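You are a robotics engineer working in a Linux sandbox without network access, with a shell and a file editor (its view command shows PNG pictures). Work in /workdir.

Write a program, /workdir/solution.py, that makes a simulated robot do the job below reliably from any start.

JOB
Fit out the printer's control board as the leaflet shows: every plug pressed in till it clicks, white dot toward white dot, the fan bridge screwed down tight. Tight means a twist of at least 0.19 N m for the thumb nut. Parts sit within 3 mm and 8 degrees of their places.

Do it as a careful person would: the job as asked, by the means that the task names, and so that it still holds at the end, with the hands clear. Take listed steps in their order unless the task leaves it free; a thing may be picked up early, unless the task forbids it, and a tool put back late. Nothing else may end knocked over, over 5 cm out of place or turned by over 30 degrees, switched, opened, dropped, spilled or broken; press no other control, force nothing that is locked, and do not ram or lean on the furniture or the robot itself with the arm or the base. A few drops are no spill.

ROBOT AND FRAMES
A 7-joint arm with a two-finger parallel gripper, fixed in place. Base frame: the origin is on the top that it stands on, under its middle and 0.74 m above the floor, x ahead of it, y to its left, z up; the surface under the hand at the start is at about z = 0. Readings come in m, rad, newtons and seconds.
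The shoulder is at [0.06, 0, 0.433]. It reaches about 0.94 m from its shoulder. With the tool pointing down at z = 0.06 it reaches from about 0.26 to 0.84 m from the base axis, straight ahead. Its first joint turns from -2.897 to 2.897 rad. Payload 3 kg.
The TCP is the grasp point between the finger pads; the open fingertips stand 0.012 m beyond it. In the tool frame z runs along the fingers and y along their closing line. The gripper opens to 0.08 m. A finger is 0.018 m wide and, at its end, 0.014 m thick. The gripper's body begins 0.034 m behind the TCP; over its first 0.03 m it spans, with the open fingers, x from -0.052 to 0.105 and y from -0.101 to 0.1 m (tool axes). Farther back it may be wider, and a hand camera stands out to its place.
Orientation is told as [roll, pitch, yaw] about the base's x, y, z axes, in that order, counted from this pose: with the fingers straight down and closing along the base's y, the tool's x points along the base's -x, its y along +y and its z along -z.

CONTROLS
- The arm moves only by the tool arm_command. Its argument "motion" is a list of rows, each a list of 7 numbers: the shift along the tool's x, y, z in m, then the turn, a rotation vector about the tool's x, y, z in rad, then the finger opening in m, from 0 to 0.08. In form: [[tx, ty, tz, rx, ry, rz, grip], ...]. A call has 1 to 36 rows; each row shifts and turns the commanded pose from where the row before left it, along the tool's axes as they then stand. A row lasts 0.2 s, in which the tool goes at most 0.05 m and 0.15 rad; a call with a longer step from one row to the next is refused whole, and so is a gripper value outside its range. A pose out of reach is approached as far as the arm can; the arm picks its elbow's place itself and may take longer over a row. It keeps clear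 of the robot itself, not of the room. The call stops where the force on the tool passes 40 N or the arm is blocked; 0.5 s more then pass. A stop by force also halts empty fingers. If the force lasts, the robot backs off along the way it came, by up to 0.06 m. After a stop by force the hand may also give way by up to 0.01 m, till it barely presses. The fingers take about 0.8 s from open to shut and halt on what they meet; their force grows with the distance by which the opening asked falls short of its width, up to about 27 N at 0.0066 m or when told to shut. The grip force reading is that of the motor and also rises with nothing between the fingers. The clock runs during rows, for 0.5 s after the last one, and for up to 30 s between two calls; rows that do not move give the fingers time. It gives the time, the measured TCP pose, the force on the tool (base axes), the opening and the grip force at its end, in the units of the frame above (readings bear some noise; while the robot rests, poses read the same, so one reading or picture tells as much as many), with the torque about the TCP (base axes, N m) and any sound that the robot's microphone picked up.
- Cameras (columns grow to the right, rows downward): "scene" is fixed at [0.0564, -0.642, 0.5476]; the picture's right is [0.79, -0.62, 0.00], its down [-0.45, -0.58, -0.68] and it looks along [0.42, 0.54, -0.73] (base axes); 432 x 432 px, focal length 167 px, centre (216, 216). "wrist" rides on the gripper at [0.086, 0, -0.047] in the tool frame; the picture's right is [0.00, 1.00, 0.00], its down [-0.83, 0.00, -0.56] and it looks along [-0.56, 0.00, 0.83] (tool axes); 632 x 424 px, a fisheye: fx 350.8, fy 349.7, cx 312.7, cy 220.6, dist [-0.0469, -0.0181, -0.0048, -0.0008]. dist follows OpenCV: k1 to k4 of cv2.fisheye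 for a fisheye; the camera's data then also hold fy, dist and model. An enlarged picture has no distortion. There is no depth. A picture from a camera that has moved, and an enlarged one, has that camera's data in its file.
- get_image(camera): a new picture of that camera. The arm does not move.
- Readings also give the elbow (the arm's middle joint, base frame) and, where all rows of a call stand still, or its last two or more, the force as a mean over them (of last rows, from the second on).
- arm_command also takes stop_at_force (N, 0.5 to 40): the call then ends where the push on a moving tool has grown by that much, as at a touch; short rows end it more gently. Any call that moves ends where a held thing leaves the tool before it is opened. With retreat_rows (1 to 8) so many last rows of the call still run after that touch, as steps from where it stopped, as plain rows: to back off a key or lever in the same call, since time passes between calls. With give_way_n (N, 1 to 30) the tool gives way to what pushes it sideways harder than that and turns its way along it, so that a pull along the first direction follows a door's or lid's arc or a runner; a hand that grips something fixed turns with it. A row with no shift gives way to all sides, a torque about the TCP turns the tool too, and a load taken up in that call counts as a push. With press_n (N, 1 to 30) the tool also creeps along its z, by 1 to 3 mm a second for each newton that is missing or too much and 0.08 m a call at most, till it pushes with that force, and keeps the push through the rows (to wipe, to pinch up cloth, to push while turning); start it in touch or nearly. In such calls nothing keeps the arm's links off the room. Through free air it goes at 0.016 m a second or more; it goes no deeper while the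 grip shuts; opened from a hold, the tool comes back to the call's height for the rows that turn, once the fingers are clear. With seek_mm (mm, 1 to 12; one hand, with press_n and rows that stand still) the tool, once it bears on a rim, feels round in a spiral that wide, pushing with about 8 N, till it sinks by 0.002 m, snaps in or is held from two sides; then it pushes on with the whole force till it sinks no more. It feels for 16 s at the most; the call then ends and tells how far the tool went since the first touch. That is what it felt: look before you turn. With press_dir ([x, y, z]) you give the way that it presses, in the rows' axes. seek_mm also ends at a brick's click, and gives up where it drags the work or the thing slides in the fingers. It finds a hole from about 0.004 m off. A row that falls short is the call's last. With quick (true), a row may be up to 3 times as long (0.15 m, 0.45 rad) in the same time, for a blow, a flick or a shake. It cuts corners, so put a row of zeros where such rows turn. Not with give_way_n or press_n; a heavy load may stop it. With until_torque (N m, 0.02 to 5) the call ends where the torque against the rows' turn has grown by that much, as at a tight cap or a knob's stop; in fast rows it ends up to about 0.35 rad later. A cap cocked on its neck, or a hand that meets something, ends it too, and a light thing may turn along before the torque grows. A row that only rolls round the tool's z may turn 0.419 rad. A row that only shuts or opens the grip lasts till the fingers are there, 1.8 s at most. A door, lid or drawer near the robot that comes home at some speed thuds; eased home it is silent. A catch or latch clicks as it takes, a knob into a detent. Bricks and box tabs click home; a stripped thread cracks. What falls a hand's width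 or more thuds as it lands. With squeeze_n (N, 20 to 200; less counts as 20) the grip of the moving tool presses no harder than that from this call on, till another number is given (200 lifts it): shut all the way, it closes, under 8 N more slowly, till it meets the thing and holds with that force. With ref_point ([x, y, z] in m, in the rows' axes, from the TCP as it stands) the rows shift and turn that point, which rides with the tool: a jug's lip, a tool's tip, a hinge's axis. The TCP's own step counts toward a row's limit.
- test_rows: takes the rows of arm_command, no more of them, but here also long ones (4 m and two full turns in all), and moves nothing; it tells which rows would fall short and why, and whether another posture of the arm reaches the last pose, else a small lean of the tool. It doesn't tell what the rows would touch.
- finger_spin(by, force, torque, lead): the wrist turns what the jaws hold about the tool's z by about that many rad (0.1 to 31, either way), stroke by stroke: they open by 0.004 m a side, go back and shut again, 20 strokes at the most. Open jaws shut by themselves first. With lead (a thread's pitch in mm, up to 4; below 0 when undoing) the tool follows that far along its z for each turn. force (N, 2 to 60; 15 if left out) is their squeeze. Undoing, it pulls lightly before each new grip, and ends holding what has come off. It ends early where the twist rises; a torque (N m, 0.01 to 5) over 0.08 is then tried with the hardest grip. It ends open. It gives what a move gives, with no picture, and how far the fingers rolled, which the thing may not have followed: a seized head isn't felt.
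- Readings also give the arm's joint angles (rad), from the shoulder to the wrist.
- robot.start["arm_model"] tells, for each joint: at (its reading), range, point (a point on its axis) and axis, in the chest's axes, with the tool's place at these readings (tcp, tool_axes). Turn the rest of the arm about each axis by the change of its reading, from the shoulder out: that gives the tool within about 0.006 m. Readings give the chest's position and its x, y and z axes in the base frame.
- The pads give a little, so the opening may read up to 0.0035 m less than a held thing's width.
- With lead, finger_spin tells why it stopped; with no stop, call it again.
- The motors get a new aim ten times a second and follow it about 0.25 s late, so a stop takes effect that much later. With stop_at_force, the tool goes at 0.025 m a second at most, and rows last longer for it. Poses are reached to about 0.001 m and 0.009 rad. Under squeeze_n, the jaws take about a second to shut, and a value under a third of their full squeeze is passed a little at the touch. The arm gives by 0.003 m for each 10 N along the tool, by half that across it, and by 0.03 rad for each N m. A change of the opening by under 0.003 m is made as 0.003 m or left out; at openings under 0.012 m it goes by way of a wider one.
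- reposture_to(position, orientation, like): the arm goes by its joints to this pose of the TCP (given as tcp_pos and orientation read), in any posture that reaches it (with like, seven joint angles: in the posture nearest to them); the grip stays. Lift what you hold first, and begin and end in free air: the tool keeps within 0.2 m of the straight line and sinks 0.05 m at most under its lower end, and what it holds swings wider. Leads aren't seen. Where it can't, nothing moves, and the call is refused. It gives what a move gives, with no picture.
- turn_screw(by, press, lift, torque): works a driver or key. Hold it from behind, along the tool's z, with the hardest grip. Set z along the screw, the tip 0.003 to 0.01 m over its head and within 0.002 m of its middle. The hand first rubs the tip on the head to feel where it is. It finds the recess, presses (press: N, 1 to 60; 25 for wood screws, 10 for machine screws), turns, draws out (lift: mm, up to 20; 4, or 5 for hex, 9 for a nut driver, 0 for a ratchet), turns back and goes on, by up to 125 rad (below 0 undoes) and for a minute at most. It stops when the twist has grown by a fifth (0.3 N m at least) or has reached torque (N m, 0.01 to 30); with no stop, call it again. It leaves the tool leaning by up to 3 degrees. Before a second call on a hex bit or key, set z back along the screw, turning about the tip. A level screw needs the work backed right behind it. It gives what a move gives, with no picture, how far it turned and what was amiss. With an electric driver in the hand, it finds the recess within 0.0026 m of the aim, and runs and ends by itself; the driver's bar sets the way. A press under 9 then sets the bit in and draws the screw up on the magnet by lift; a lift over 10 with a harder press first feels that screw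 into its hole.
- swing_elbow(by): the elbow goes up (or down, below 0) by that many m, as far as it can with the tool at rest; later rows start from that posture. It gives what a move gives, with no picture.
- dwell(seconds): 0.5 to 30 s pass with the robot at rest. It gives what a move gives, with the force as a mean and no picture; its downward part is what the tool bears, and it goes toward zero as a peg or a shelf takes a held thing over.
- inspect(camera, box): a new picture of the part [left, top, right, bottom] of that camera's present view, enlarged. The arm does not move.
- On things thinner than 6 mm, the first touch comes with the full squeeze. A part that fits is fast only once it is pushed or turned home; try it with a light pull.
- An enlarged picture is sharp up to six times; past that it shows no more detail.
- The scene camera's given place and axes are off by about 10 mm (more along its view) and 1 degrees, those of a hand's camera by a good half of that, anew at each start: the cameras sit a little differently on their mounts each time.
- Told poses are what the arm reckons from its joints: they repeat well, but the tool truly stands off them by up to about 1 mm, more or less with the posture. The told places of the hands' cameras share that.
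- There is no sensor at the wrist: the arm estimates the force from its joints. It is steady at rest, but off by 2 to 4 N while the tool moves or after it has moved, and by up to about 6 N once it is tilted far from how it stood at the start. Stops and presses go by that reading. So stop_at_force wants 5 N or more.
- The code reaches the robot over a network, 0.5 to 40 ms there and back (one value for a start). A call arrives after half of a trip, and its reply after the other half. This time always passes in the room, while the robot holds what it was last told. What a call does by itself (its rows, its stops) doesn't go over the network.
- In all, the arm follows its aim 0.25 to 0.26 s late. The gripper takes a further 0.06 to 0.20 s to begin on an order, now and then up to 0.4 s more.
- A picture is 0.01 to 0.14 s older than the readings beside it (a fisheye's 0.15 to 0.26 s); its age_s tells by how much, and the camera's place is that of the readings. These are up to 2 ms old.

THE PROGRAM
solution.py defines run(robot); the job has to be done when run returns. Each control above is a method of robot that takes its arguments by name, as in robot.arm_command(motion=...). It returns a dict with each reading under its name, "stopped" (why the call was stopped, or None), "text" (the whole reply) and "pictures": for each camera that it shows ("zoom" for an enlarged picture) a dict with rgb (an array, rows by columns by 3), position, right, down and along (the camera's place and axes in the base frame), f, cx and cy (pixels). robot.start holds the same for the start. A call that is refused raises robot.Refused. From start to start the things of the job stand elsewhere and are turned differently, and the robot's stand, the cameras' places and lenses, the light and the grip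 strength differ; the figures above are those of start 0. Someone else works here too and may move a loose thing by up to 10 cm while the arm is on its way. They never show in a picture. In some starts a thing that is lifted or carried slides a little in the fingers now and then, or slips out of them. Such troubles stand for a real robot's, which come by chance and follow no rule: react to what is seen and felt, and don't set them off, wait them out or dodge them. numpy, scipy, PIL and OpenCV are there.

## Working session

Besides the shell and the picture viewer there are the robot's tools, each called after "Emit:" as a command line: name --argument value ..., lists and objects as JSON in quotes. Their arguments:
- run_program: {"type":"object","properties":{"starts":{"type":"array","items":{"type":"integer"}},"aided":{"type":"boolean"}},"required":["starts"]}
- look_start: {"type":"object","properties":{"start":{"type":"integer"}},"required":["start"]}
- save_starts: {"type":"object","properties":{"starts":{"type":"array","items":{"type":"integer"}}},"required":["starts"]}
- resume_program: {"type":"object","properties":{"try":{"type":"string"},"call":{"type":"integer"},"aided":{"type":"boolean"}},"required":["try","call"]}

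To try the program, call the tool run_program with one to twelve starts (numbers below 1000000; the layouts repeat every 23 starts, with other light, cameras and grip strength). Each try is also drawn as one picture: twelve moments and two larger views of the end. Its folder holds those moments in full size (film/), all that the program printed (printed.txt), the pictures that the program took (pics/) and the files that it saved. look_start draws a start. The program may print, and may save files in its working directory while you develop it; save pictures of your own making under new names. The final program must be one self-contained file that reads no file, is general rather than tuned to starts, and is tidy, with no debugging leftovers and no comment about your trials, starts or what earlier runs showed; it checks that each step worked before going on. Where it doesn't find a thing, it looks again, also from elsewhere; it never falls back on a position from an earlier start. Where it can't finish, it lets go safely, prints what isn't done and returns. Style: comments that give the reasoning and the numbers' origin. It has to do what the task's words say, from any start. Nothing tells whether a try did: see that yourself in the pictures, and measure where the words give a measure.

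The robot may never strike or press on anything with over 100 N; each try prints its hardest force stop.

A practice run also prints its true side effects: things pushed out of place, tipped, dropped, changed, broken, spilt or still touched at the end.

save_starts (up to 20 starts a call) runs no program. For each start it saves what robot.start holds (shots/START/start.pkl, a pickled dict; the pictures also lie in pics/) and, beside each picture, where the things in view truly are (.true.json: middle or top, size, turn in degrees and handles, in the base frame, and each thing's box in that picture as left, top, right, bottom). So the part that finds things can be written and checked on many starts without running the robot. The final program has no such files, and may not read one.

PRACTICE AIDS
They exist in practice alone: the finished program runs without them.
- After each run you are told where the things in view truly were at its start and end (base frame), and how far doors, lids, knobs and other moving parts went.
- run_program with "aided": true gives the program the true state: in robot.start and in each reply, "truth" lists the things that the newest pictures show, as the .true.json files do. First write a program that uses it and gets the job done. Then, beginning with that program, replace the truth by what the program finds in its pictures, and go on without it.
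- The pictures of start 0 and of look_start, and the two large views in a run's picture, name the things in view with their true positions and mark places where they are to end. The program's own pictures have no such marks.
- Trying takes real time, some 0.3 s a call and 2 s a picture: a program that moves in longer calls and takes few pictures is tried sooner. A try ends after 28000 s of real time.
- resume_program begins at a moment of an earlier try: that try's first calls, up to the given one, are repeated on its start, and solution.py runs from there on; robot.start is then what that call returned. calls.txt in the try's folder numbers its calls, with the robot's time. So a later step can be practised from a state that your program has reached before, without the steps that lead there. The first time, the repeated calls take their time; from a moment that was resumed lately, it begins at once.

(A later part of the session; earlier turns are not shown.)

```bash
cd /workdir; cat src/pa_job.py; cat src/p9_plan.py
```

```text
# ----------------------------------------------------------------------------------------------
# The job
# ----------------------------------------------------------------------------------------------

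PUSH = 28           # N; plugs take up to about 25
TIGHT = 0.26        # N m: the 0.19 asked for, and the 0.07 by which the reading wanders in a short roll
NUT_SQUEEZE = 35    # N; the pads slip on a nut at about 0.01 N m for each newton, which spares its thread
STROKE = 72         # degrees that the fingers can turn beside the fans


class Job:
    def __init__(self, robot):
        self.arm = Arm(robot)
        self.bench = Bench(self.arm)
        self.part = None            # the part that is being worked on
        self.in_hand = None         # its pose in the tool frame, while it is held
        self.as_taken = None        # the same, as reckoned from where it lay
        self.done = 0               # steps
        self.loose_nuts = 0         # that are on their thread but didn't prove tight

    # Taking a part and setting it down

    def rise(self):
        self.arm.line(self.arm.over(self.arm.aim), 12)

    def planners(self, kind, slot):
        """What may be moved next: strays on the board, then a part of this kind, else what may be in its way."""
        bench = self.bench
        wanted = sorted(bench.loose(kind), key=lambda part: (part is not self.part, norm(part.middle - slot[:3, 3])))
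        for part in bench.loose():
            if part is not wanted[0] and bench.floor_at(part.middle) == BOARD_TOP:
                yield Planner(bench, part, slot, aside=True)
        yield from (Planner(bench, part, slot) for part in wanted)
        for part in wanted:
            for other in Planner(bench, part, slot, alone=True).hindrances():
                yield Planner(bench, other, slot, aside=True)
        yield from (Planner(bench, part, slot, slack=slack) for slack in (1.5, 3) for part in wanted)
        yield from (Fetcher(bench, bridge, part) for bridge in bench.loose(BRIDGE) for part in wanted
                    if part is not bridge and norm(part.middle - SHOULDER) > REACH)

    @contextlib.contextmanager
    def trying(self, move):
        """If what is done within fails, grips like this one count for worse from then on."""
        self.bench.failed_grips.append(move.tool)
        yield
        self.bench.failed_grips.pop()

    def approach(self, planner):
        """Bring the open hand over the part and settle on a move from a close-up of it; None if there is none."""
        arm, part = self.arm, planner.part
        for looks in range(4):
            for move in itertools.islice(planner.moves(), 8):
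                distance, angle = apart(arm.pose, arm.over(move.tool))
                DEBUG("plan", kind=part.kind, purpose=move.purpose + "*" * planner.aside, cost=move.cost, lean=move.lean, width=move.width, opening=move.opening, tcp=move.grasp[:3, 3], up=move.tool[2, :3], d=[distance, angle])
                if looks and distance < 25 and angle < 20 and abs(arm.joints - move.posture).max() < 0.6:
                    return move
                with contextlib.suppress(NoWay), self.trying(move):
                    arm.open_wide(arm.over(move.tool))
                    arm.hover(move.tool, move.posture)
                    break
            else:
                return None
            hidden = self.bench.hidden(part, part.T, arm.pose) > 0.3
            if looks == 3 or (looks and hidden):
                return move
            self.part = part
            if hidden:
                self.bench.look_closely(part)
            arm.open_wide()
            if not self.bench.refit(part):
                raise Mishap(f"the {part.kind.name} isn't where it was")

    def take(self, move):
        arm, kind = self.arm, self.part.kind
        arm.grip = move.opening
        if arm.line(arm.over(move.tool)) or arm.feel(move.tool) > 2.5:
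            DEBUG("down", stopped=arm.reading["stopped"], off=step_between(move.tool, arm.pose)[:3], force=arm.force)
            raise Mishap(f"the hand didn't get down to the {kind.name}")
        arm.set_grip(0)
        DEBUG("grip", off=step_between(move.tool, arm.pose)[:3], width=arm.width, want=move.width, force=arm.force, ff=arm.reading["finger_force"])
        if not (1 if move.purpose is SHIFT else max(1, move.width - 4)) < arm.width < move.width + 2:
            arm.set_grip(move.opening)
            raise Mishap(f"the fingers missed the {kind.name}")
        self.in_hand = inverse(arm.pose) @ move.tool @ inverse(move.grasp)
        self.in_hand[1, 3] = inverse(move.grasp)[1, 3]      # the jaws centre it
        self.as_taken, arm.load = self.in_hand, placed(kind.boxes, self.in_hand)
        self.rise()

    def see_held(self, also=np.zeros((0, 3))):
        """Measure how the part sits in the fingers; gives the picture, which also shows these points, or None."""
        arm, kind = self.arm, self.part.kind
        if arm.width < 0.6:
            raise Mishap(f"the {kind.name} is gone from the fingers")
        tool = arm.pose
        view = self.bench.picture(np.vstack([surroundings(kind, tool @ self.in_hand, 8), also]))
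        if self.bench.hidden(self.part, tool @ self.in_hand, tool) > 0.5:      # such a look would only mislead
            self.part.T = tool @ self.in_hand
            return view
        results = []
        # It may have slid, and turned about the closing line. That turn hardly shows, so it needs good proof.
        for a, slid in itertools.product((0, -13, 13, -26, 26, -45, 45), (0, 8)):
            guess = slide(kind.shape, tool @ pose(about(Y, a), slid * Z) @ self.in_hand, view, 8 if a or slid else 3)
            rating, T = rated_fit(kind, guess, view, COARSE + FINE, (0.02, 200))
            results.append((rating - 0.05 * math.sqrt(abs(a)) - 0.01 * slid, T))
            if results[-1][0] > (1.0 if kind is SPACER else 1.3):
                break
        rating, T = best_first(results)[0]
        DEBUG("held", view, kind, T, ratings=[r[0] for r in results], change=step_between(self.in_hand, inverse(tool) @ T) * [1, 1, 1, 57, 57, 57])
        if rating < 0.8:
            return None
        if kind.round:      # its turn about its own axis can't be seen
            T = T @ pose(about(Z, heading((inverse(T) @ tool @ self.in_hand)[:, 0])))
        # One picture tells its distance to about 1.5 mm; if it hasn't slid, where it lay tells that twice as well.
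        middle = apply(T, kind.shape.middle)
        sight, change = unit(middle - view.eye), middle - apply(tool @ self.as_taken, kind.shape.middle)
        if norm(np.cross(sight, change)) < 1.8 and abs(sight @ change) < 4.5:
            T = shifted(T, -0.7 * (sight @ change) * sight)
        DEBUG("depth", along=sight @ change, across=norm(np.cross(sight, change)))
        self.in_hand, self.part.T = inverse(tool) @ T, T
        arm.load = placed(kind.boxes, self.in_hand)
        return view

    def carry(self, move):
        """Bring the held part over its goal; on the way it is no obstacle."""
        if self.part in self.bench.parts:
            self.bench.parts.remove(self.part)
        self.arm.hover(move.goal @ move.grasp, move.goal_posture)

    def sweep(self, far, start, posture, stroke):
        """Push a far part into reach with the edge of the held bridge."""
        arm = self.arm
        self.bench.parts.remove(self.part)
        arm.hover(start @ inverse(self.in_hand), posture)
        if self.see_held() is None or arm.feel(start @ inverse(self.in_hand), 3) > 4:
            raise Mishap(f"the bridge didn't get down behind the {far.kind.name}")
        arm.shift(stroke, 5, stop_at_force=2 * TOUCH)
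        self.rise()
        far.T = shifted(far.T, stroke - 9 * unit(stroke))       # less the gap at the start

    def set_down(self, move):
        arm, part, kind = self.arm, self.part, self.part.kind
        spot = norm(apply(self.bench.board, WORK_AREA) - move.goal[:3, 3], axis=1) < 90
        self.bench.bare[spot] -= 0.5        # should this fail, another spot is taken next
        self.carry(move)
        seen = move.purpose is not SHIFT and self.see_held() is not None
        grasp, hand = inverse(self.in_hand), np.vstack([HAND, fingers(move.width)])
        for lean in range(90):
            goal = leaning(kind, move.up, grasp[:3, 2], lean)
            yaw = heading(arm.pose[:3, 1]) - heading((goal @ grasp)[:3, 1])
            goal = pose(about(Z, yaw), move.goal[:3, 3] * [1, 1, 0]) @ goal
            spare = lowest(placed(hand, goal @ grasp), Z) - 0.5
            if spare > 0:
                break
        arm.line(arm.over(goal @ grasp))
        # A part whose seat in the fingers isn't known goes down till it touches.
        left = arm.feel(shifted(goal @ grasp, (0 if seen else -min(spare, 10)) * Z), 3)
        DEBUG("set", lean=lean, left=left, off=step_between(goal @ grasp, arm.pose)[:3], force=arm.force)
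        if seen and left > 8:
            raise Mishap(f"something is in the way of the {kind.name}")
        self.bench.bare[spot] += 0.5
        self.let_go(arm.width + 16)
        part.T = pose(swing(goal[:3, :3] @ move.up, Z) @ goal[:3, :3], goal[:3, 3])
        part.T[2, 3] -= apply(part.T, kind.shape.corners)[:, 2].min()
        part.moves += 1
        self.bench.parts.append(part)

    def let_go(self, opening):
        self.arm.set_grip(min(opening, 80))
        self.arm.load, self.in_hand = np.zeros((0, 16)), None
        self.rise()

    # Fitting a part

    def sight_place(self, view):
        """The board's pose as a picture from beside the held part has it, or None if it doesn't show there."""
        bench = self.bench
        fitted = [part for part in bench.parts if part.fitted]
        if self.part.kind is NUT:       # the bridge hides the board, and stands for it
            shape, T = next((BRIDGE.shape, part.T) for part in fitted if part.kind is BRIDGE)
        else:
            shape, T = BOARD, bench.board
        view.screens += [(part.kind.shape, part.T) for part in fitted + [self.part] if part.kind.shape is not shape]
        seen, score = fit(shape, slide(shape, T, view, 3), view, FINE, (T, np.diag([1, 1, 3, 1e5, 1e5, 1e5])))
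        DEBUG("place", view, self.part.kind, self.part.T, _board=seen @ inverse(T) @ bench.board, score=score, board=step_between(T, seen) * [1, 1, 1, 57, 57, 57])
        return seen @ inverse(T) @ bench.board if score > 0.36 and apart(seen, T)[0] < 4 else None

    def hand_room(self, move, depth):
        """The hand's gap to everything when the part, as it now sits in the fingers, is half way in."""
        return gap(placed(HAND, shifted(move.goal, depth / 2 * Z) @ inverse(self.in_hand)), self.bench.obstacles())

    def line_up(self, move, depth):
        """Hold the part squarely over its place, judged from pictures that show both; gives the tool's pose at home."""
        arm, bench = self.arm, self.bench
        place, board = inverse(bench.board) @ move.goal, bench.board
        home = move.goal @ inverse(self.in_hand)
        arm.line(arm.over(home))
        for height in (depth + 9, depth + 3):
            # Each correction goes with a step down, as the joints stick in moves of a millimetre.
            if arm.feel(shifted(home, height * Z)) > 3:
                raise Mishap("something is in the way over the board")
            view = self.see_held(ball(move.goal[:3, 3], 36))
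            if self.hand_room(move, depth) < -2:        # more than the boxes' padding
                raise Mishap(f"the {self.part.kind.name} has slid in the fingers")
            sighted = None if view is None else self.sight_place(view)
            board = board if sighted is None else sighted
            true_home = board @ place @ inverse(self.in_hand)
            DEBUG("lineup", room=self.hand_room(move, depth), off=step_between(arm.pose, shifted(true_home, height * Z)) * [1, 1, 1, 57, 57, 57], lag=step_between(arm.pose, arm.aim) * [1, 1, 1, 57, 57, 57])
            home = nudged(true_home, 0.5 * step_between(arm.pose, arm.aim) * [1, 1, 0, 1, 1, 1])
        if board is bench.board and self.part.kind in (SPACER, BRIDGE, NUT):    # no click tells that these are right
            raise Mishap("the board isn't where it was")
        return home

    def fit_part(self, planner, move, depth):
        arm, part, kind = self.arm, self.part, self.part.kind
        self.carry(move)
        if self.see_held() is None:
            raise Mishap(f"the {kind.name} can't be made out in the fingers")
        distance, angle = apart(move.grasp, inverse(self.in_hand))
        if distance > 3 or angle > 6 or self.hand_room(move, depth) < 0:
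            move.grasp, move.goal_posture = inverse(self.in_hand), None
            if not planner.can_fit(move, depth / 2):
                raise Mishap(f"the {kind.name} has slid in the fingers")
            self.carry(move)
        home = self.line_up(move, depth)
        arm.heard = ""
        left = arm.feel(shifted(home, -2 * Z), 1.5) - 2
        DEBUG("enter", left=left, off=step_between(home, arm.pose)[:3], force=arm.force, heard=arm.heard)
        if left > depth + 5:
            raise Mishap("something is in the way over the board")
        part.T = level(move.goal, planner.slot[2, 3])
        if kind is NUT:
            self.screw_down()
        elif kind in (SPACER, BRIDGE):
            self.slip_on(home, left)
        else:
            self.plug_in(move, home, depth, left)
        part.fitted = True
        self.bench.parts.append(part)

    def slip_on(self, home, left):
        """Get a spacer or the bridge all the way down the posts."""
        arm = self.arm
        if left > 2.5:
            arm.press(10, seek_mm=3)
            left = arm.feel(shifted(arm.aim, (home[2, 3] - 2 - arm.aim[2, 3]) * Z), 1.5) - 2
            DEBUG("seek", left=left, off=step_between(home, arm.pose)[:3], force=arm.force)
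        if left > 2.5:
            raise Mishap(f"the {self.part.kind.name} didn't go down the post")
        self.let_go(arm.width + 10)

    def find_socket(self, home, depth, left):
        """Tap round with a thin plug that has missed its socket, off whose narrow rim a spiral would slide."""
        arm, shifts = self.arm, [(1.5, 0), (-1.5, 0), (0.7, 1.5), (-0.7, -1.5), (2.5, -1), (-2.5, 1)]
        # In the socket it sticks part way; beside it, it goes down to the board.
        while not arm.clicked and not -SEAT / 2 < left < 2.6 + depth / 2:
            if not shifts or left > depth + 4:
                raise Mishap(f"the {self.part.kind.name} didn't find its socket")
            there = shifted(home, self.bench.board[:3, :2] @ shifts.pop(0))
            arm.shift((depth + 7 - left) * Z)
            arm.feel(shifted(there, (depth + 3) * Z))
            left = arm.feel(shifted(there, -2 * Z), 1.5) - 2
            DEBUG("tap", left=left, off=step_between(home, arm.pose)[:3], force=arm.force, heard=arm.heard)

    def plug_in(self, move, home, depth, left):
        """Press a plug home till it clicks."""
< truncated lines 266-536 >
... @ fingers_along, -Z)), lean) @ R
    return pose(R, -(kind.shape.corners @ R[2]).min() * Z)


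class Move:
    """A way to take a part (`grasp`, the tool in its frame) and to let it go (`rest`, as leaning() gives it)."""

    def __init__(self, purpose, up, taken, grasp, width, lean, cost):
        self.purpose, self.up, self.grasp, self.width, self.lean, self.cost = purpose, up, grasp, width, lean, cost
        self.tool = taken @ grasp
        self.opening = self.posture = self.goal = self.goal_posture = self.sweep = None


class Planner:
    """Plans the next move of a part toward the pose `slot`, or with `aside` out of the way.

    `alone` plans as if no other loose part were there. `slack` lets the fingertips come that much
    nearer to what the part lies on, or touch it, and take it by a corner.
    """

    def __init__(self, bench, part, slot, aside=False, alone=False, slack=0.0):
        self.bench, self.arm, self.part, self.kind = bench, bench.arm, part, part.kind
        self.slot, self.aside, self.slack = slot, aside, slack
        self.may_shift = aside or not part.moves or slack > 0   # once in the open, a part gains little by another place
        self.obstacles = bench.obstacles(but=bench.loose() if alone else [part])

    def square_grips(self):
        """Grips on two opposite faces: (the part's pose, the tool's axes and places in it, widths, costs)."""
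        kind, T = self.kind, self.part.T
        poses = [T @ pose(about(Z, a)) for a in range(0, 180, 15)] if kind.round and abs(T[2, 2]) > 0.9 else [T]
        axes = (1,) if kind.round or kind is BRIDGE else range(3)
        for T, axis, tilt, flip in itertools.product(poses, axes, range(0, 360, 3), FLIPS):
            R = CLOSINGS[axis] @ about(Y, tilt) @ flip
            tool_up = T[2, :3] @ R
            if tool_up[2] < -0.45 and abs(tool_up[1]) < 0.5:
                places, widths, areas = grips(kind, axis, tilt)
                # A firm hold is wanted, about the middle of the pads and no deeper than it need be.
                beside, _, ahead = ((kind.shape.middle - places) @ R).T
                yield T, R, places, widths, 60 / areas + 0.02 * abs(beside) - 0.02 * ahead

    def rough_grips(self):
        """Level grips round the part's middle at any angle to its faces, like square_grips()."""
        shape, T = self.kind.shape, self.part.T
        step, aside, depth = (6, 14, 5) if self.slack else (12, 8, 8)
        grid = np.array([(u, 0, w) for u in range(-aside, aside + 1, 2) for w in range(-10 - aside, 3, 2)], float)
        for yaw, pitch in itertools.product(range(0, 360, step), range(-48, 49, step)):
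            R = T[:3, :3].T @ about(Z, yaw) @ about(Y, pitch) @ FINGERS_DOWN
            _, across, along = ((shape.corners - shape.middle) @ R).T
            offsets = grid[grid[:, 2] + TIP > min(along.min() + depth, 0)]      # the tips reach the middle or that deep
            places = shape.middle + (offsets + (across.min() + across.max()) / 2 * Y) @ R.T
            costs = 0.3 * np.ptp(across) + 0.03 * offsets[:, 0] ** 2 + 0.03 * (offsets[:, 2] + 3) ** 2
            # Of wide open fingers one can reach farther out; it then rakes the part in to the middle.
            for side in (0, -1, 1) if self.slack > 2 else (0,):
                if np.ptp(across) < 60:
                    raked = T @ pose(p=side * (37 - np.ptp(across) / 2) * R[:, 1])
                    yield raked, R, places, np.full(len(places), np.ptp(across)), costs + 8 * abs(side)

    def leans(self, purpose, up, limit, R, places, width):
        """For each finger place, the least lean at which the part can be set down with the hand clear."""
        ground = -self.slot[2, 3] if purpose is FIT else 0
        spare = 5.3 if purpose is FIT and self.kind is NUT else CLEAR     # so that turning fingers pass over the fans
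        needed = np.full(len(places), np.inf)
        for lean in range(limit, -1, -1):
            rest = leaning(self.kind, up, R[:, 2], lean)
            height, tool_up = apply(rest, places)[:, 2], rest[2, :3] @ R
            needed[(height + lowest(HAND, tool_up) > ground + 2 * CLEAR)
                   & (height + lowest(fingers(width), tool_up) > spare)] = lean
        return needed

    def purposes(self, R, square):
        """What a grip from this direction may serve for: (purpose, side on top, most lean, cost)."""
        kind, slant, on_top = self.kind, angle_between(R[:, 2], -Z), self.part.T[2, :3]
        upright = on_top[2] > 0.9
        if square and not self.aside and (slant < 7 or (slant < 55 and not kind.lean)):
            yield FIT, Z, 0 if slant < 7 else 14, 0.25 * min(slant, 6) + 0.02 * slant
        if square and slant < 75 and (self.may_shift if upright else kind.lean):
            yield STAND_UP, Z, kind.lean, 5 + 0.01 * slant + 5 * (not kind.lean)
        if not square and self.may_shift:
            yield SHIFT, on_top, 14, 11 + 4 * self.part.moves
        for up in () if upright or kind is BRIDGE or abs(R[0, 1]) > 0.12 else (X, -X):
            if angle_between(R[:, 2], -up) < 75 and (on_top @ up < 0.9 or square and self.may_shift):
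                yield LAY, up, 24, 10 + 0.02 * angle_between(R[:, 2], -up) + 4 * self.part.moves

    def candidates(self):
        """Lists of moves, one for each direction and purpose, that keep the hand above the ground."""
        uses = [(grip, self.purposes(grip[1], True)) for grip in self.square_grips()]
        uses += [(grip, self.purposes(grip[1], False)) for grip in self.rough_grips()]
        for (T, R, places, widths, costs), purposes in uses:
            tcps = apply(T, places)
            corners = stack((outline(2 * FINGER_HALF, widths.max(initial=0) + 30), TIP))
            tips = tcps[:, None] + corners @ (T[:3, :3] @ R).T
            free = (tips[..., 2] - self.bench.floor_at(tips)).min(1) > max(CLEAR - self.slack, 0)
            free &= tcps[:, 2] + lowest(HAND, T[2, :3] @ R) > CLEAR
            if free.any():
                failures = sum(norm(tool[:3, 3] - self.part.middle) < 25 and apart(tool, T @ pose(R))[1] < 20
                               for tool in self.bench.failed_grips)
                for purpose, up, limit, cost in purposes:
                    yield costs[free] + cost + 3 * failures ** 2, (purpose, up, limit, T, R, places[free], widths[free])

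    def can_take(self, move):
        """Find an opening with which the fingers get down round the part."""
        own, raked = self.part.boxes, apart(move.tool @ inverse(move.grasp), self.part.T)[0]
        for h in (0, 30, 60):       # the robot's plate and the leaflet overhang the table
            if gap(placed(HAND, lifted(move.tool, h)), np.vstack([self.obstacles, own]), CLEAR) < CLEAR:
                return False
        tool = shifted(move.tool, self.slack * Z)
        for margin, cost in ((8, 0), (5, 0.3), (3, 1)):
            move.opening = min(move.width + 2 * (margin + raked), 80)
            if gap(placed(fingers(move.opening, move.width), tool), self.obstacles, CLEAR) >= CLEAR:
                way = np.vstack([placed(fingers(move.opening), lifted(tool, h)) for h in (0, 7, 15, 25, 45, 68)])
                if gap(way, np.vstack([self.obstacles, own]), CLEAR) > 0.5 * CLEAR:
                    move.cost += cost
                    return True
        return False

    def room_at(self, move, goal):
        """The hand's gap to everything when the part is at `goal` and the fingers open to let go."""
        return gap(placed(np.vstack([HAND, fingers(move.width + 6, move.width)]), goal @ move.grasp), self.obstacles, 3)

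    def can_fit(self, move, short=0.0):
        """Find the turn and the least lean with which the hand gets the part to its place, or that much short of it."""
        options = []
        for a in self.kind.turns[::3 if self.kind.round else 1]:
            for lean in range(move.lean, 15 if move.grasp[2, 2] > -0.99 else 1, 2):
                goal = self.slot @ pose(about(Z, a)) @ leaning(self.kind, Z, move.grasp[:3, 2], lean)
                room = self.room_at(move, shifted(goal, short * Z))
                if room >= CLEAR:
                    posture, cost = self.arm.best_posture(goal @ move.grasp, self.obstacles, move.posture, 0.1)
                    cost += 0.4 * (3 - room) + 3 * (lean ** 2 - move.lean ** 2) / 225
                    # Under a leaning hand the camera is so low that fitted parts may hide this one.
                    above = shifted(goal, 10 * Z)
                    cost += 10 * max(0, self.bench.hidden(self.part, above, above @ move.grasp) - 0.5)
                    options.append((cost, lean, goal, posture))
                    break
        if options:
            cost, move.lean, move.goal, move.goal_posture = min(options, key=lambda option: option[0])
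            move.cost += cost
        return move.goal_posture is not None

    def can_set_down(self, move):
        """Find a bare spot near by, and a turn, for setting the part on the table."""
        rest, best = leaning(self.kind, move.up, move.grasp[:3, 2], move.lean), math.inf
        grasps = [move.grasp]
        if move.purpose is LAY:     # it is to be taken next with the hand leaning far over its top end
            grasps.append(pose(about(Z, heading(move.up)) @ about(Y, 42) @ FINGERS_DOWN @ FLIPS[1],
                               12 * move.up + self.kind.height * Z))
        if move.purpose is STAND_UP:
            grasps += [pose(FINGERS_DOWN @ flip, (self.kind.height - 4) * Z) for flip in FLIPS]
        hand = np.vstack([HAND, fingers(move.width + 16)])
        space = np.vstack([self.kind.boxes, *[placed(hand, grasp) for grasp in grasps]])
        for spot in self.bench.bare_spots(self.part, self.slot[:3, 3], 130 * (self.aside or self.part.moves > 2)):
            for a in range(0, 360, 20):
                goal = pose(about(Z, a), spot) @ rest
                if gap(placed(space, goal), self.obstacles[len(TABLE):], 10) < 10:
                    continue
                posture, cost = self.arm.best_posture(goal @ move.grasp, self.obstacles, move.posture, 0.15)
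                if cost < best and move.purpose is LAY:
                    cost += self.arm.best_posture(goal @ grasps[1], self.obstacles, posture, 0.15)[1]
                if cost < best:
                    best, move.goal, move.goal_posture = cost, goal, posture
            if best < 0.8:
                break
            best -= 0.04        # each farther spot has to be better by that much
        return move.goal is not None

    def first_workable(self, costs, purpose, up, limit, T, R, places, widths):
        """The cheapest of these finger places that the arm reaches and that collides with nothing."""
        leans = self.leans(purpose, up, limit, R, places, widths.max())
        costs = costs + 3 * (leans / (limit + 1)) ** 2
        strays = abs(norm((apply(T, places) - SHOULDER)[:, :2], axis=1) - 500)      # from the middle of the reach
        for _ in range(32 if self.slack else 16):
            i = costs.argmin()
            if costs[i] == math.inf:
                break
            move = Move(purpose, up, T, pose(R, places[i]), widths[i], int(leans[i]), costs[i])
            costs[norm(places - places[i], axis=1) < 2.5] = math.inf
            if self.can_take(move):
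                move.posture, effort = self.arm.best_posture(move.tool, self.obstacles, pull=0.15)
                move.cost += effort
                if move.posture is None:
                    costs[strays > strays[i] - (1 if self.slack else 3)] = math.inf
                elif purpose is not FIT or self.can_fit(move):
                    return move
        return None

    def moves(self):
        """Workable moves, the best first."""
        found = []
        for costs, details in sorted(self.candidates(), key=lambda item: item[0].min()) + [(None, None)]:
            found.sort(key=lambda move: move.cost)
            while found and (costs is None or found[0].cost < costs.min() + 0.5):
                move = found.pop(0)
                if move.purpose is FIT or self.can_set_down(move):
                    yield move
            move = costs is not None and self.first_workable(costs, *details)
            found += [move] if move else []

    def hindrances(self):
        """The loose parts that are in the way of the best moves."""
        found = []
        for move in itertools.islice(self.moves(), 12):
            tools = [move.tool, lifted(move.tool, 20)] + [move.goal @ move.grasp] * (move.purpose is FIT)
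            hand = np.vstack([placed(np.vstack([HAND, fingers(move.opening, move.width)]), tool) for tool in tools])
            found += [part for part in self.bench.loose()
                      if part not in [self.part, *found] and gap(hand, part.boxes) < 2 * CLEAR]
        return found

    def way_out(self, grasp, width):
        """A move that puts the part, held as it is, on the table: upright if it can be, else with the hand straight."""
        for purpose, up, limit in ((STAND_UP, Z, self.kind.lean), (SHIFT, -grasp[:3, 2], 0)):
            lean = self.leans(purpose, up, limit, grasp[:3, :3], grasp[None, :3, 3], width)[0]
            move = Move(purpose, up, self.part.T, grasp, width, min(lean, limit), 0)
            if (lean <= limit or purpose is SHIFT) and self.can_set_down(move):
                return move
        raise Mishap("there is no room to put the part down")


class Fetcher(Planner):
    """Plans to take the bridge and, before it is set down again, to push a part that is out of reach in with it."""

    def __init__(self, bench, bridge, far):
        super().__init__(bench, bridge, bridge.T, aside=True)
        self.far = far

    def can_set_down(self, move):
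        return move.purpose is STAND_UP and self.can_sweep(move) and super().can_set_down(move)

    def can_sweep(self, move):
        """Find a straight stroke of the bridge, its far end dipped to the table just behind the part."""
        far, obstacles = self.far, self.bench.obstacles(but=[self.part, self.far])
        dipped = pose(about(Y, 12), 1.5 * Z) @ pose(FLIPS[int(move.grasp[0, 2] < 0)], -BRIDGE.shape.high[0] * X)
        space = np.vstack([BRIDGE.boxes, placed(np.vstack([HAND, fingers(move.width)]), move.grasp)])
        for a, side in itertools.product((35, 25, 15), (1, -1)):
            R = about(Z, heading(far.middle - SHOULDER) + side * a)
            start = pose(R, far.middle * [1, 1, 0] + R @ (20, -side * (26 + far.kind.radius), 0)) @ dipped
            stroke = R @ (-40, side * 160, 0)       # 14 degrees off square to the edge, which friction bears
            posture = self.arm.best_posture(start @ move.grasp, obstacles, move.posture, 0.1)[0]
            if posture is not None and all(gap(placed(space, shifted(start, share * stroke)), obstacles, CLEAR) >= CLEAR
                                           for share in np.linspace(0, 1, 6)):
                move.sweep = start, posture, stroke
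                return True
        return False
```

```bash
cd /workdir; sed -n 262,490p src/pa_job.py
```

```text
            DEBUG("tap", left=left, off=step_between(home, arm.pose)[:3], force=arm.force, heard=arm.heard)

    def plug_in(self, move, home, depth, left):
        """Press a plug home till it clicks."""
        arm, thin = self.arm, not self.part.kind.lean
        if thin:
            self.find_socket(home, depth, left)
        if move.grasp[2, 2] < -0.95:
            arm.press(PUSH, **({"seek_mm": 3} if left > depth - 2 and not thin else {}))
        else:
            # A leaning hand is close to the board, so its push is limited by distance. The shift
            # to the side lets the plug come upright as it goes in.
            arm.shift((home[2, 3] - 5 - arm.aim[2, 3]) * Z - 12 * move.goal[:3, 2] * [1, 1, 0], 1, stop_at_force=22)
        DEBUG("press", off=step_between(home, arm.pose)[:3], force=arm.force, heard=arm.heard, stopped=arm.reading["stopped"])
        entered = arm.pose[2, 3] - home[2, 3] < depth - 1.5
        if not arm.clicked and not entered:
            raise Mishap(f"the {self.part.kind.name} didn't go into its socket")
        self.let_go(arm.width + 8)
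        self.straighten()
        for force in (26, 31, 36):
            if not arm.clicked:
                self.press_top(force)
                self.straighten()
        if not arm.clicked:
            raise Mishap(f"the {self.part.kind.name} didn't click")

    def hover_square(self, T, height, turns=(0, 90, 180, 270)):
        """Bring the hand upright over a part's pose T; gives the tool's pose with the fingertips at that height."""
        arm, obstacles, options = self.arm, self.bench.obstacles(), []
        for a in turns:
            tool = T @ pose(about(Z, a) @ FINGERS_DOWN, (height + TIP) * Z)
            posture, cost = arm.best_posture(tool, obstacles)
            if posture is not None and gap(placed(arm.body(), shifted(tool, 2 * Z)), obstacles) > 0:
                options.append((cost, tool, posture))
        if not options:
            raise Mishap("there is no room for the hand over the board")
        _, tool, posture = min(options, key=lambda option: option[0])
        arm.hover(tool, posture)
        return tool

    def see_plugged(self):
        """The axis of the plug that stands in its socket under the hand; None if it doesn't show there."""
        part, kind = self.part, self.part.kind
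        view = self.bench.picture(surroundings(kind, part.T, 12))
        view.screens += [(BOARD, self.bench.board)] + self.bench.neighbours(part)
        leans = (0,) if kind.lean else (-5, 0, 5)
        guesses = [slide(kind.shape, part.T @ pose(about(Y, a), Z), view, 4) for a in leans]
        rating, T = best_first(rated_fit(kind, guess, view, COARSE + FINE, (0.3, 20)) for guess in guesses)[0]
        DEBUG("plugged", view, kind, T, ratings=[rating], off=step_between(part.T, T)[:3], lean=angle_between(T[:3, 2], Z), true=[t["tilt"] for t in view.truth if t["name"].endswith(kind.name)])
        in_socket = angle_between(T[:3, 2], Z) < 20 and norm(step_between(part.T, T)[:2]) < 3.5
        return T[:3, 2] if rating > 0.9 and in_socket else None

    def straighten(self):
        """Look at a plug, and right and press it if need be: it can lean by 10 degrees in its socket, and stays so."""
        arm, part, kind = self.arm, self.part, self.part.kind
        opening, pivot = 2 * kind.shape.high[1] + 9, apply(part.T, 2.5 * Z)
        trusted = kind is not RADIO     # its lean hardly shows, so it is righted once after its click in any case
        for _ in range(3):
            arm.set_grip(opening)
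            tool = self.hover_square(part.T @ pose(p=kind.boxes[-1, 1] * Y), kind.height - 9, (0, 180))
            axis = self.see_plugged()
            if axis is None or (arm.clicked and trusted and angle_between(axis, Z) < 4):
                return
            R, trusted = swing(Z, axis), trusted or arm.clicked
            if arm.feel(pose(R, pivot - R @ pivot) @ tool) < 2.5:
                arm.set_grip(0)
                arm.line(tool, 1, stop_at_force=2 * TOUCH)
                arm.press(10 if arm.clicked else PUSH)
                DEBUG("right", off=step_between(tool, arm.pose)[:3], force=arm.force, heard=arm.heard, width=arm.width)
            self.let_go(opening)

    def press_top(self, force):
        """Press the shut fingertips on a plug that is in its socket but hasn't clicked.

        Fingers that slid off under that force would strike the board. So the plug must be seen to
        stand straight, and the hand must not drift while the force builds up.
        """
        arm, kind = self.arm, self.part.kind
        arm.set_grip(0)
        tool = self.hover_square(self.part.T, kind.height)
        axis = self.see_plugged()
        if axis is None or angle_between(axis, Z) > 10:
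            raise Mishap(f"the {kind.name} stands askew in its socket")
        arm.feel(shifted(tool, 8 * Z))
        arm.line(shifted(tool, -3 * Z), 1, stop_at_force=TOUCH)
        touch = arm.pose
        while not arm.clicked and arm.force[2] < force and arm.aim[2, 3] > tool[2, 3] - 0.4 * force:
            if arm.shift(-2 * Z, 0.7, stop_at_force=12) or norm(step_between(touch, arm.pose)[:2]) > 3:
                break
            DEBUG("push", off=step_between(tool, arm.pose)[:3], force=arm.force, heard=arm.heard)
        DEBUG("top", off=step_between(tool, arm.pose)[:3], force=arm.force, heard=arm.heard)
        self.rise()

    def roll(self, rows, **options):
        """Rows of (degrees about the tool's z, opening)."""
        motion = [[0, 0, 0, 0, 0, math.radians(a), grip / 1000] for a, grip in rows]
        return self.arm.call("arm_command", motion=motion, **options)

    def spin_nut(self, strokes):
        """Turn the nut by strokes, in which the pads slip once it is tight; gives whether it then resists enough."""
        arm, free = self.arm, 33        # 4 mm clear of the nut on each side
        arm.set_grip(free)
        start = self.hover_square(self.part.T, 6.5, (0, 180)) @ pose(about(Z, -STROKE / 2))
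        arm.line(arm.over(start))
        stroke = [(0, 0)] + [(STROKE / 4, 0)] * 4 + [(0, free)] + [(-STROKE / 4, free)] * 4 + [(0, free)]
        # The last rows set the joints going the way of the test, as their friction shifts the reading.
        stopped = True
        for rows in [stroke * 3] * (strokes // 3) + [[(9, free)] * 2 + [(0, free)] * 2 + [(0, 0)] * 2]:
            if stopped and arm.feel(start) > 2.5:
                return False
            stopped = self.roll(rows, squeeze_n=NUT_SQUEEZE)
        stopped = self.roll([(4, 0)] * 8, until_torque=TIGHT)
        DEBUG("spin", stopped=stopped, off=step_between(start, arm.pose), heard=arm.heard, width=arm.width)
        arm.aim = arm.pose
        return "torque grew" in (stopped or "")

    def screw_down(self):
        """Screw the nut down till it is tight, and feel that it then sits on the bridge."""
        arm, part, board = self.arm, self.part, self.bench.board
        for _ in range(4):      # the thread takes; the nut's axis may lie beside the tool's
            arm.line(arm.aim @ self.in_hand @ pose(about(Z, -STROKE / 4)) @ inverse(self.in_hand))
        self.let_go(arm.width + 9)
        part.T = pose(board[:3, :3], (*part.T[:2, 3], board[2, 3] + NUT_SEAT))
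        height = POST_TOP - NUT_SEAT
        for _ in range(6):
            tight = self.spin_nut(max(6, 3 + round(height * 360 / STROKE)))     # the pitch is 1 mm
            arm.rest(squeeze_n=200)
            self.rise()
            arm.set_grip(0)
            top = self.hover_square(part.T, NUT.height)
            arm.feel(shifted(top, 8 * Z))
            height = arm.feel(shifted(top, -4 * Z), 1) - 4
            DEBUG("top", off=step_between(top, arm.pose)[:3], force=arm.force, heard=arm.heard)
            self.rise()
            if height < -3:
                raise Mishap("the thumb nut isn't on its post")
            if tight and height < 2:
                return
        self.loose_nuts += 1

    # The whole

    def recover(self):
        """After a mishap: put down what is still held, and look at what lies there now."""
        arm, bench, part = self.arm, self.bench, self.part
        where = (part.middle if part in bench.loose() and self.in_hand is None else arm.pose[:3, 3]) * [1, 1, 0]
        self.rise()
        if self.in_hand is not None and arm.width > 0.6:
            part.T = arm.pose @ self.in_hand
            self.set_down(Planner(bench, part, part.T).way_out(inverse(self.in_hand), arm.width))
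        elif part in bench.parts and self.in_hand is not None:
            bench.parts.remove(part)
        arm.load, self.in_hand = np.zeros((0, 16)), None
        arm.open_wide()
        if bench.floor_at(where) == BOARD_TOP:
            bench.scan(bench.check_board())
        else:
            bench.look_at(where, 330, straight_down(X))
            bench.scan(bench.picture())

    def advance(self, kind, place, depth):
        """Make one move toward a step; gives whether the step is done."""
        self.bench.search(kind)
        if not self.bench.loose(kind):
            raise Lost(f"the {kind.name} is nowhere to be seen")
        for planner in self.planners(kind, self.bench.board @ pose(p=place)):
            move = self.approach(planner)
            if move:
                with self.trying(move):
                    self.take(move)
                if move.sweep:
                    self.sweep(planner.far, *move.sweep)
                if move.purpose is FIT:
                    self.fit_part(planner, move, depth)
                else:
                    self.set_down(move)
                return move.purpose is FIT
        self.part = self.bench.loose(kind)[0]
        self.bench.look_closely(self.part)
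        self.bench.refit(self.part)
        raise Lost(f"there is no way to take the {kind.name}")

    def do_step(self, kind, place, depth):
        troubles, recovered = [], 0
        for _ in range(30):
            try:
                if recovered < len(troubles):
                    self.recover()
                    recovered = len(troubles)
                if self.advance(kind, place, depth):
                    return
            except Mishap as mishap:
                DEBUG("MISHAP", text=str(mishap), at=self.arm.pose[:3, 3], t=self.arm.reading["t"])
                troubles.append(mishap)
                if len(troubles) > 10 or sum(isinstance(trouble, Lost) for trouble in troubles) > 2:
                    raise
        raise Mishap(f"the {kind.name} can't be brought to its place")

    def work(self):
        self.bench.survey()
        DEBUG("START", count=[len(self.bench.loose(kind)) for kind in KINDS], t=self.arm.reading["t"])
        for step in STEPS:
            self.do_step(*step)
            self.done += 1
            DEBUG("DONE", kind=step[0], t=self.arm.reading["t"])

    def withdraw(self):
        """Lower what is still held till it touches and let it go; lift the hand clear."""
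        arm = self.arm
        if self.in_hand is not None:
            arm.feel(shifted(arm.aim, -arm.aim[2, 3] * Z))
            self.let_go(arm.width + 16)
        self.rise()
        arm.travel(shifted(arm.aim, 80 * Z), arm.joints)


def run(robot):
    job = Job(robot)
    try:
        job.work()
    except Mishap as mishap:
        print(f"Not finished, as {mishap}. Not fitted: " + ", ".join(kind.name for kind, _, _ in STEPS[job.done:]))
    if job.loose_nuts:
        print(f"Not finished: {job.loose_nuts} of the thumb nuts didn't get tight.")
    with contextlib.suppress(Mishap):
        job.withdraw()
```

```bash
cd /workdir; sed -n 1,52p src/p9_plan.py; cat src/p7_arm.py; cat dev/build.py
```

```text
# ----------------------------------------------------------------------------------------------
# Choosing how to take a part and where to put it.
#
# Most plugs lie on their side. Near the table the hand can lean by some 47 degrees one way and
# 37 the other, which is nearly a quarter turn: enough to stand a plug on the table, from where it
# is taken again from above. A fuse can't stand, so it goes straight into its socket, leaning.
# A part that lies awkwardly is first laid down in the open, or just shifted there with any grip.
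# ----------------------------------------------------------------------------------------------

CLOSINGS = (about(Z, 90) @ FINGERS_DOWN, FINGERS_DOWN, about(X, 90) @ FINGERS_DOWN)     # along the part's x, y, z
FLIPS = (np.eye(3), about(Z, 180))
FIT, STAND_UP, LAY, SHIFT = "fit", "stand", "lay", "shift"
CLEAR = 1.0         # the least planned gap: about the accuracy of the arm


@functools.cache
def profile(kind, axis):
    """The part as seen along a closing axis: points 0.8 mm apart, and where its two sides lie at each."""
    steps, R = np.arange(-26, 26.1, 0.8), CLOSINGS[axis]
    points = np.array([(u, 0, w) for u in steps for w in steps]) @ R.T + kind.shape.middle
    enter, leave = kind.shape.crossings(points, np.tile(R[:, 1], (len(points), 1)))
    hit = leave > enter
    keep = hit.any(1)
    return points[keep], np.where(hit, enter, np.inf).min(1)[keep], np.where(hit, leave, -np.inf).max(1)[keep]


@functools.cache
def grips(kind, axis, tilt):
    """Where fingers from this direction hold a part: the TCP in its frame, the width, the pads' area in touch."""
    points, near, far = profile(kind, axis)
    R = CLOSINGS[axis] @ about(Y, tilt)
    x, _, z = ((points - kind.shape.middle) @ R).T.astype(np.float32)
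    places = np.array([(u, 0, z.min() - TIP + depth)
                       for u in np.arange(-15, 15.1, 1.5) for depth in range(2, 22)], np.float32)
    ahead = z - places[:, 2:]
    inside = np.minimum(FINGER_HALF - abs(x - places[:, :1]), TIP - ahead)
    # The jaws stop on the widest thing that they might meet, and hold where both of them touch.
    low = np.where(inside > -2, near, np.inf).min(1, keepdims=True)
    high = np.where(inside > -2, far, -np.inf).max(1, keepdims=True)
    area = 0.64 * ((inside > 0.5) & (ahead > -4.7) & (near < low + 0.25) & (far > high - 0.25)).sum(1)
    good = (area > 6) & ((high - low)[:, 0] > 4)        # a thinner hold can't be told from empty jaws
    places, low, high = places[good], low[good], high[good]
    return kind.shape.middle + (places + (low + high) / 2 * Y) @ R.T, (high - low)[:, 0].astype(float), area[good]


def leaning(kind, up, fingers_along, lean):
    """The part on the level z = 0 with its side `up` on top, tipped by `lean` degrees to right the hand."""
    R = swing(up, Z)
    R = about(unit(np.cross(R @ fingers_along, -Z)), lean) @ R
    return pose(R, -(kind.shape.corners @ R[2]).min() * Z)


# ----------------------------------------------------------------------------------------------
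# Moving the arm and taking pictures
# ----------------------------------------------------------------------------------------------

CAMERA = pose(turn((-0.4682, -0.4686, 1.5196)), (85.8, -0.23, -46.6))    # as told, in the tool frame
CARRY_HEIGHT = 68   # under the hand and its load: the posts, the tallest things on the board, reach 55
TOUCH = 7.0         # N; the force reading is off by up to 4 N in motion
GIVE = 0.33         # mm by which the arm gives for each newton
WIDE = 60           # an opening through which the camera sees what is under the hand
SHARPEST = 6.0      # enlargement beyond which no more detail shows


class Mishap(Exception):
    """A step did not work out; the caller looks at what is there now and plans again."""


class NoWay(Mishap):
    """There is no clear way to a pose."""


class Lost(Mishap):
    """A part can't be found, or can't be got at."""


class Arm:
    def __init__(self, robot):
        self.robot = robot
        self.reading = robot.start
        self.aim = self.pose                # the commanded pose, from which rows count
        self.grip = min(self.width, 80)     # the commanded opening
        self.load = np.zeros((0, 16))       # boxes of what is held, in the tool frame
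        self.mount = np.eye(4)
        self.heard = ""
        self.obstacles = lambda: np.vstack([TABLE, STAND])
        self.wide = View(robot.start["pictures"]["wrist"])

    @property
    def pose(self):
        roll, pitch, yaw = self.reading["orientation"]
        return pose(turn(yaw * Z) @ turn(pitch * Y) @ turn(roll * X) @ FINGERS_DOWN,
                    1000 * np.array(self.reading["tcp_pos"]))

    @property
    def joints(self):
        return np.array(self.reading["joint angles"])

    @property
    def width(self):
        return 1000 * self.reading["width"]

    @property
    def force(self):
        return np.array(self.reading["contact_force"])

    @property
    def clicked(self):
        return "snap" in self.heard

    def call(self, control, **arguments):
        """Run a control that moves; gives why it stopped early, or None."""
        try:
            self.reading = getattr(self.robot, control)(**arguments)
        except self.robot.Refused as refusal:
            self.aim = self.pose
            raise NoWay(f"the robot refused: {refusal}") from None
        self.heard += str(self.reading.get("heard") or "")
        stopped = self.reading["stopped"]
        if stopped:
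            self.aim = self.pose
            if "left the tool" in stopped:
                raise Mishap(stopped)
        return stopped

    def line(self, goal, step=25.0, **options):
        """Move straight to the pose `goal`, by at most `step` mm or degrees a row."""
        distance, angle = apart(self.aim, goal)
        n = min(36, max(1, math.ceil(distance / step), math.ceil(angle / min(step, 7))))
        shift = (goal[:3, 3] - self.aim[:3, 3]) / n
        spin = turn_vector(self.aim[:3, :3].T @ goal[:3, :3]) / n
        rows = [[*(shift @ self.aim[:3, :3] @ turn(i * spin) / 1000), *spin, self.grip / 1000] for i in range(n)]
        self.aim = goal
        stopped = self.call("arm_command", motion=np.array(rows).tolist(), **options)
        if apart(self.pose, self.aim)[0] > 4 + GIVE * norm(self.force):
            self.aim, stopped = self.pose, "the arm fell short"
        return stopped

    def shift(self, by, step=25.0, **options):
        return self.line(shifted(self.aim, by), step, **options)

    def feel(self, goal, step=4.0):
        """Move to `goal`, or till something is touched; gives the height left. A stop is tried twice."""
        for _ in range(2):
            if not self.line(goal, step, stop_at_force=TOUCH) or self.pose[2, 3] < goal[2, 3] + 4:
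                break
            step = min(step, 2.0)
        return self.pose[2, 3] - goal[2, 3]

    def press(self, force, **options):
        """Press straight down with that force for two seconds."""
        if not self.rest(10, press_n=force, press_dir=(-self.aim[2, :3]).tolist(), **options):
            self.aim = shifted(self.pose, -GIVE * self.force[2] * Z)

    def over(self, tool):
        """The pose over `tool` at which the hand and its load pass over all parts."""
        return lifted(tool, max(CARRY_HEIGHT - lowest(placed(self.body(), tool), Z), 12))

    def rest(self, rows=1, **options):
        return self.call("arm_command", motion=[[0, 0, 0, 0, 0, 0, float(self.grip) / 1000]] * rows, **options)

    def set_grip(self, opening):
        if abs(opening - self.grip) > 0.1:
            self.grip = opening
            self.rest()

    def open_wide(self, *tools):
        """Open the fingers, so that the camera sees between them, as far as there is room here and at these poses."""
        obstacles = self.obstacles()
        for opening in (WIDE, 48, 36, 24):
            if all(gap(placed(fingers(opening), T), obstacles) > 1 for T in (self.pose, *tools)):
                break
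        self.set_grip(opening)

    def body(self):
        """Boxes of all that rides with the tool."""
        return np.vstack([HAND, fingers(max(self.grip, self.width)), self.load])

    def best_posture(self, T, obstacles, near=None, pull=0.25):
        """The easiest posture for T whose forearm is clear, and its cost; or (None, inf)."""
        # The robot keeps the camera and the block opposite to it this far from its trunk.
        if any(gap(piece[None], TRUNK, least) < least for piece, least in zip(placed(OUTRIGGERS, T), (27, 22.5))):
            return None, math.inf
        options = postures(T)
        near = self.joints if near is None else near
        costs = strain(options) + pull * norm(options - near, axis=1)
        for i in np.argsort(costs)[:40:8]:
            if gap(forearm(options[i])[1], obstacles, 5) > 0:
                return options[i], costs[i]
        return None, math.inf

    def _leg_ok(self, a, b, body, obstacles, room):
        """Whether the joint-space line from a to b is clear and stays near the tool's straight line."""
        n = max(3, math.ceil(abs(b - a).max() / 0.05))
        start, end = forward(a)[0][:3, 3], forward(b)[0][:3, 3]
        for share in sorted(np.arange(1, n + 1) / n, key=lambda s: (s * 4) % 1):
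            T, links = forearm(a + share * (b - a))
            bulge = norm(T[:3, 3] - start - share * (end - start))
            sag = min(start[2], end[2]) - T[2, 3]
            # The robot allows 200 and 50; less is wanted with a load, and near the table.
            if bulge > (70 if len(self.load) else 150) or sag > (40 if T[2, 3] > 110 else 8):
                return False
            if gap(np.vstack([placed(body, T), links]), obstacles, room) < room:
                return False
        return True

    def _legs(self, a, b, check, depth):
        """Postures that lead from a to b, halving the way and pulling its middle onto the line."""
        if check(a, b):
            return [b]
        if depth == 0:
            return None
        middle = (a + b) / 2
        ends = np.array([forward(q)[0][:3, 3] - SHOULDER for q in (a, b)])
        point = ends.mean(0)
        point[:2] *= max(1, min(norm(ends[:, :2], axis=1).mean(), 330) / norm(point[:2]))   # round the trunk
        options = postures(pose(forward(middle)[0][:3, :3], point + SHOULDER + 5 * depth * Z))
        if len(options) and abs(options - middle).max(1).min() < 0.8:
            middle = options[norm(options - middle, axis=1).argmin()]
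        first = self._legs(a, middle, check, depth - 1)
        second = first and self._legs(middle, b, check, depth - 1)
        return first + second if second else None

    def route(self, start, goal):
        """The lowest clear list of postures from `start` to `goal`, over the top of all parts; or None."""
        body, obstacles = self.body(), self.obstacles()

        def room(q):
            T, links = forearm(q)
            return gap(np.vstack([placed(body, T), links]), obstacles)

        def raised(q, height):
            T = forward(q)[0]
            out = (T[:3, 3] - SHOULDER) * [1, 1, 0]
            rise = max(0, height - lowest(placed(body, T), Z))
            inward = np.clip(norm(out) - np.clip(norm(out), 350, 650), -rise, rise) * min(1, height / 200)
            options = postures(shifted(T, rise * Z - inward * unit(out)))
            return options[norm(options - q, axis=1).argmin()] if rise > 4 and len(options) else q

        if room(goal) < -3:         # more than the boxes' padding
            return None
        for height, depth in ((CARRY_HEIGHT, 3), (110, 2), (170, 3), (260, 3), (380, 3)):
            stops, path = [start, raised(start, height), raised(goal, height), goal], []
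            for a, b in zip(stops, stops[1:]):
                if a is not b:
                    least = min(room(a), room(b))
                    least = min(8, 0.6 * least, least) - 1
                    legs = self._legs(a, b, lambda p, q: self._leg_ok(p, q, body, obstacles, least), depth)
                    if legs is None:
                        break
                    path += legs
            else:
                return path
        return None

    def travel(self, goal, like):
        """Go to the pose `goal` through free air, in a posture as much like this one as can be got to."""
        options = postures(goal)
        for i in np.argsort(norm(options - like, axis=1))[:48:6]:
            path = self.route(self.joints, options[i])
            if path:
                return self.follow(path, goal)
        raise NoWay("there is no clear way to the next pose")

    def hover(self, tool, posture):
        """Bring the hand over a pose, from where it can go down to it in this posture."""
        self.travel(self.over(tool), posture)

    def follow(self, path, goal):
        """Go through these postures to `goal`. Long turns go in legs, and a load in short ones, which are slower."""
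        stops = [self.joints]
        for q in path:
            length = apart(forward(stops[-1])[0], forward(q)[0])[0] if len(self.load) else 0
            n = 1 + int(max(length / 75, abs(q - stops[-1]).max() / 1.4))
            stops += list(np.linspace(stops[-1], q, n + 1)[1:])
        for q in stops[1:]:
            self.reposture(q, goal if q is stops[-1] else forward(q)[0])

    def reposture(self, q, T, halvings=2):
        """Go by the joints to the posture q, which has the tool at T; where that is refused, by halves or by rows."""
        R, self.aim = T[:3, :3] @ FINGERS_DOWN, T
        angles = [math.atan2(R[2, 1], R[2, 2]), -math.asin(np.clip(R[2, 0], -1, 1)), math.atan2(R[1, 0], R[0, 0])]
        try:
            stopped = self.call("reposture_to", position=(T[:3, 3] / 1000).tolist(), orientation=angles,
                                like=q.tolist())
        except NoWay:
            if halvings:
                middle = (self.joints + q) / 2
                self.reposture(middle, forward(middle)[0], halvings - 1)
                return self.reposture(q, T, halvings - 1)
            stopped = self.line(T, 15, stop_at_force=2 * TOUCH)
        if stopped:
            raise Mishap(stopped)

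    def sight(self, tool=None):
        """The wrist camera at this tool pose, as a view that is good for its geometry only."""
        view = copy.copy(self.wide)
        view.told = (self.pose if tool is None else tool) @ CAMERA
        view.remount(self.mount)
        return view

    def picture(self, points=None):
        """The wrist camera's whole picture, or an enlarged one that takes in these points."""
        if points is None:
            picture = self.robot.get_image(camera="wrist")["pictures"]["wrist"]
        else:
            pixels, size = self.sight().project(points), self.wide.size
            middle = np.clip((pixels.min(0) + pixels.max(0)) / 2, 20, size - 20)
            half = max(np.ptp(pixels, axis=0).max() / 2, 0.42 * size[0] / SHARPEST)
            window = np.r_[np.maximum(middle - half, 0), np.minimum(middle + half, size)].round().astype(int)
            picture = self.robot.inspect(camera="wrist", box=window.tolist())["pictures"]["zoom"]
        view = View(picture, self.mount, self.wide.gains)
        view.truth = self.robot.truth  # DEBUG
        view.screens = [(finger_shape(round(self.width)), self.pose)]
        return view
"""build.py final|dev -> /workdir/solution.py"""
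import sys,glob,re,shutil
if sys.argv[1]=='dev': shutil.copy('/workdir/dev/sol_dev.py','/workdir/solution.py'); sys.exit()
if sys.argv[1]=='resume':   # resume RUNDIR CALL NSTEPS
    s=open('/workdir/dev/sol_dev.py').read().replace("job=j); return j",f'''job=j)
        restore(j,{sys.argv[2]!r},{sys.argv[3]}); lib.STEPS_ALL=lib.STEPS
        def work():
            for step in STEPS[j.done:j.done+{sys.argv[4]}]:
                j.do_step(*step); j.done+=1; DEBUG('DONE',kind=step[0],t=j.arm.reading['t'])
        j.work=work; return j''').replace("robot=Rec(robot);",f"l=pickle.load(open('/workdir/runs/{sys.argv[2]}/rec.pkl','rb')); robot=Rec(robot); robot.start={{**robot.start,'pictures':{{k:P_(l,k) for k in l[2]['pictures']}}}};")
    open('/workdir/solution.py','w').write(s); sys.exit()
parts=[open(f).read().strip('\n') for f in sorted(glob.glob('/workdir/src/p*.py'))]
s='\n\n\n'.join(parts)+'\n'
s=''.join(l for l in s.splitlines(True) if not l.lstrip().startswith('DEBUG(') and not l.rstrip().endswith('# DEBUG'))
assert 'DEBUG' not in s; compile(s,'solution.py','exec')
open(sys.argv[2] if len(sys.argv)>2 else '/workdir/solution.py','w').write(s); print(s.count('\n'),'lines')
```

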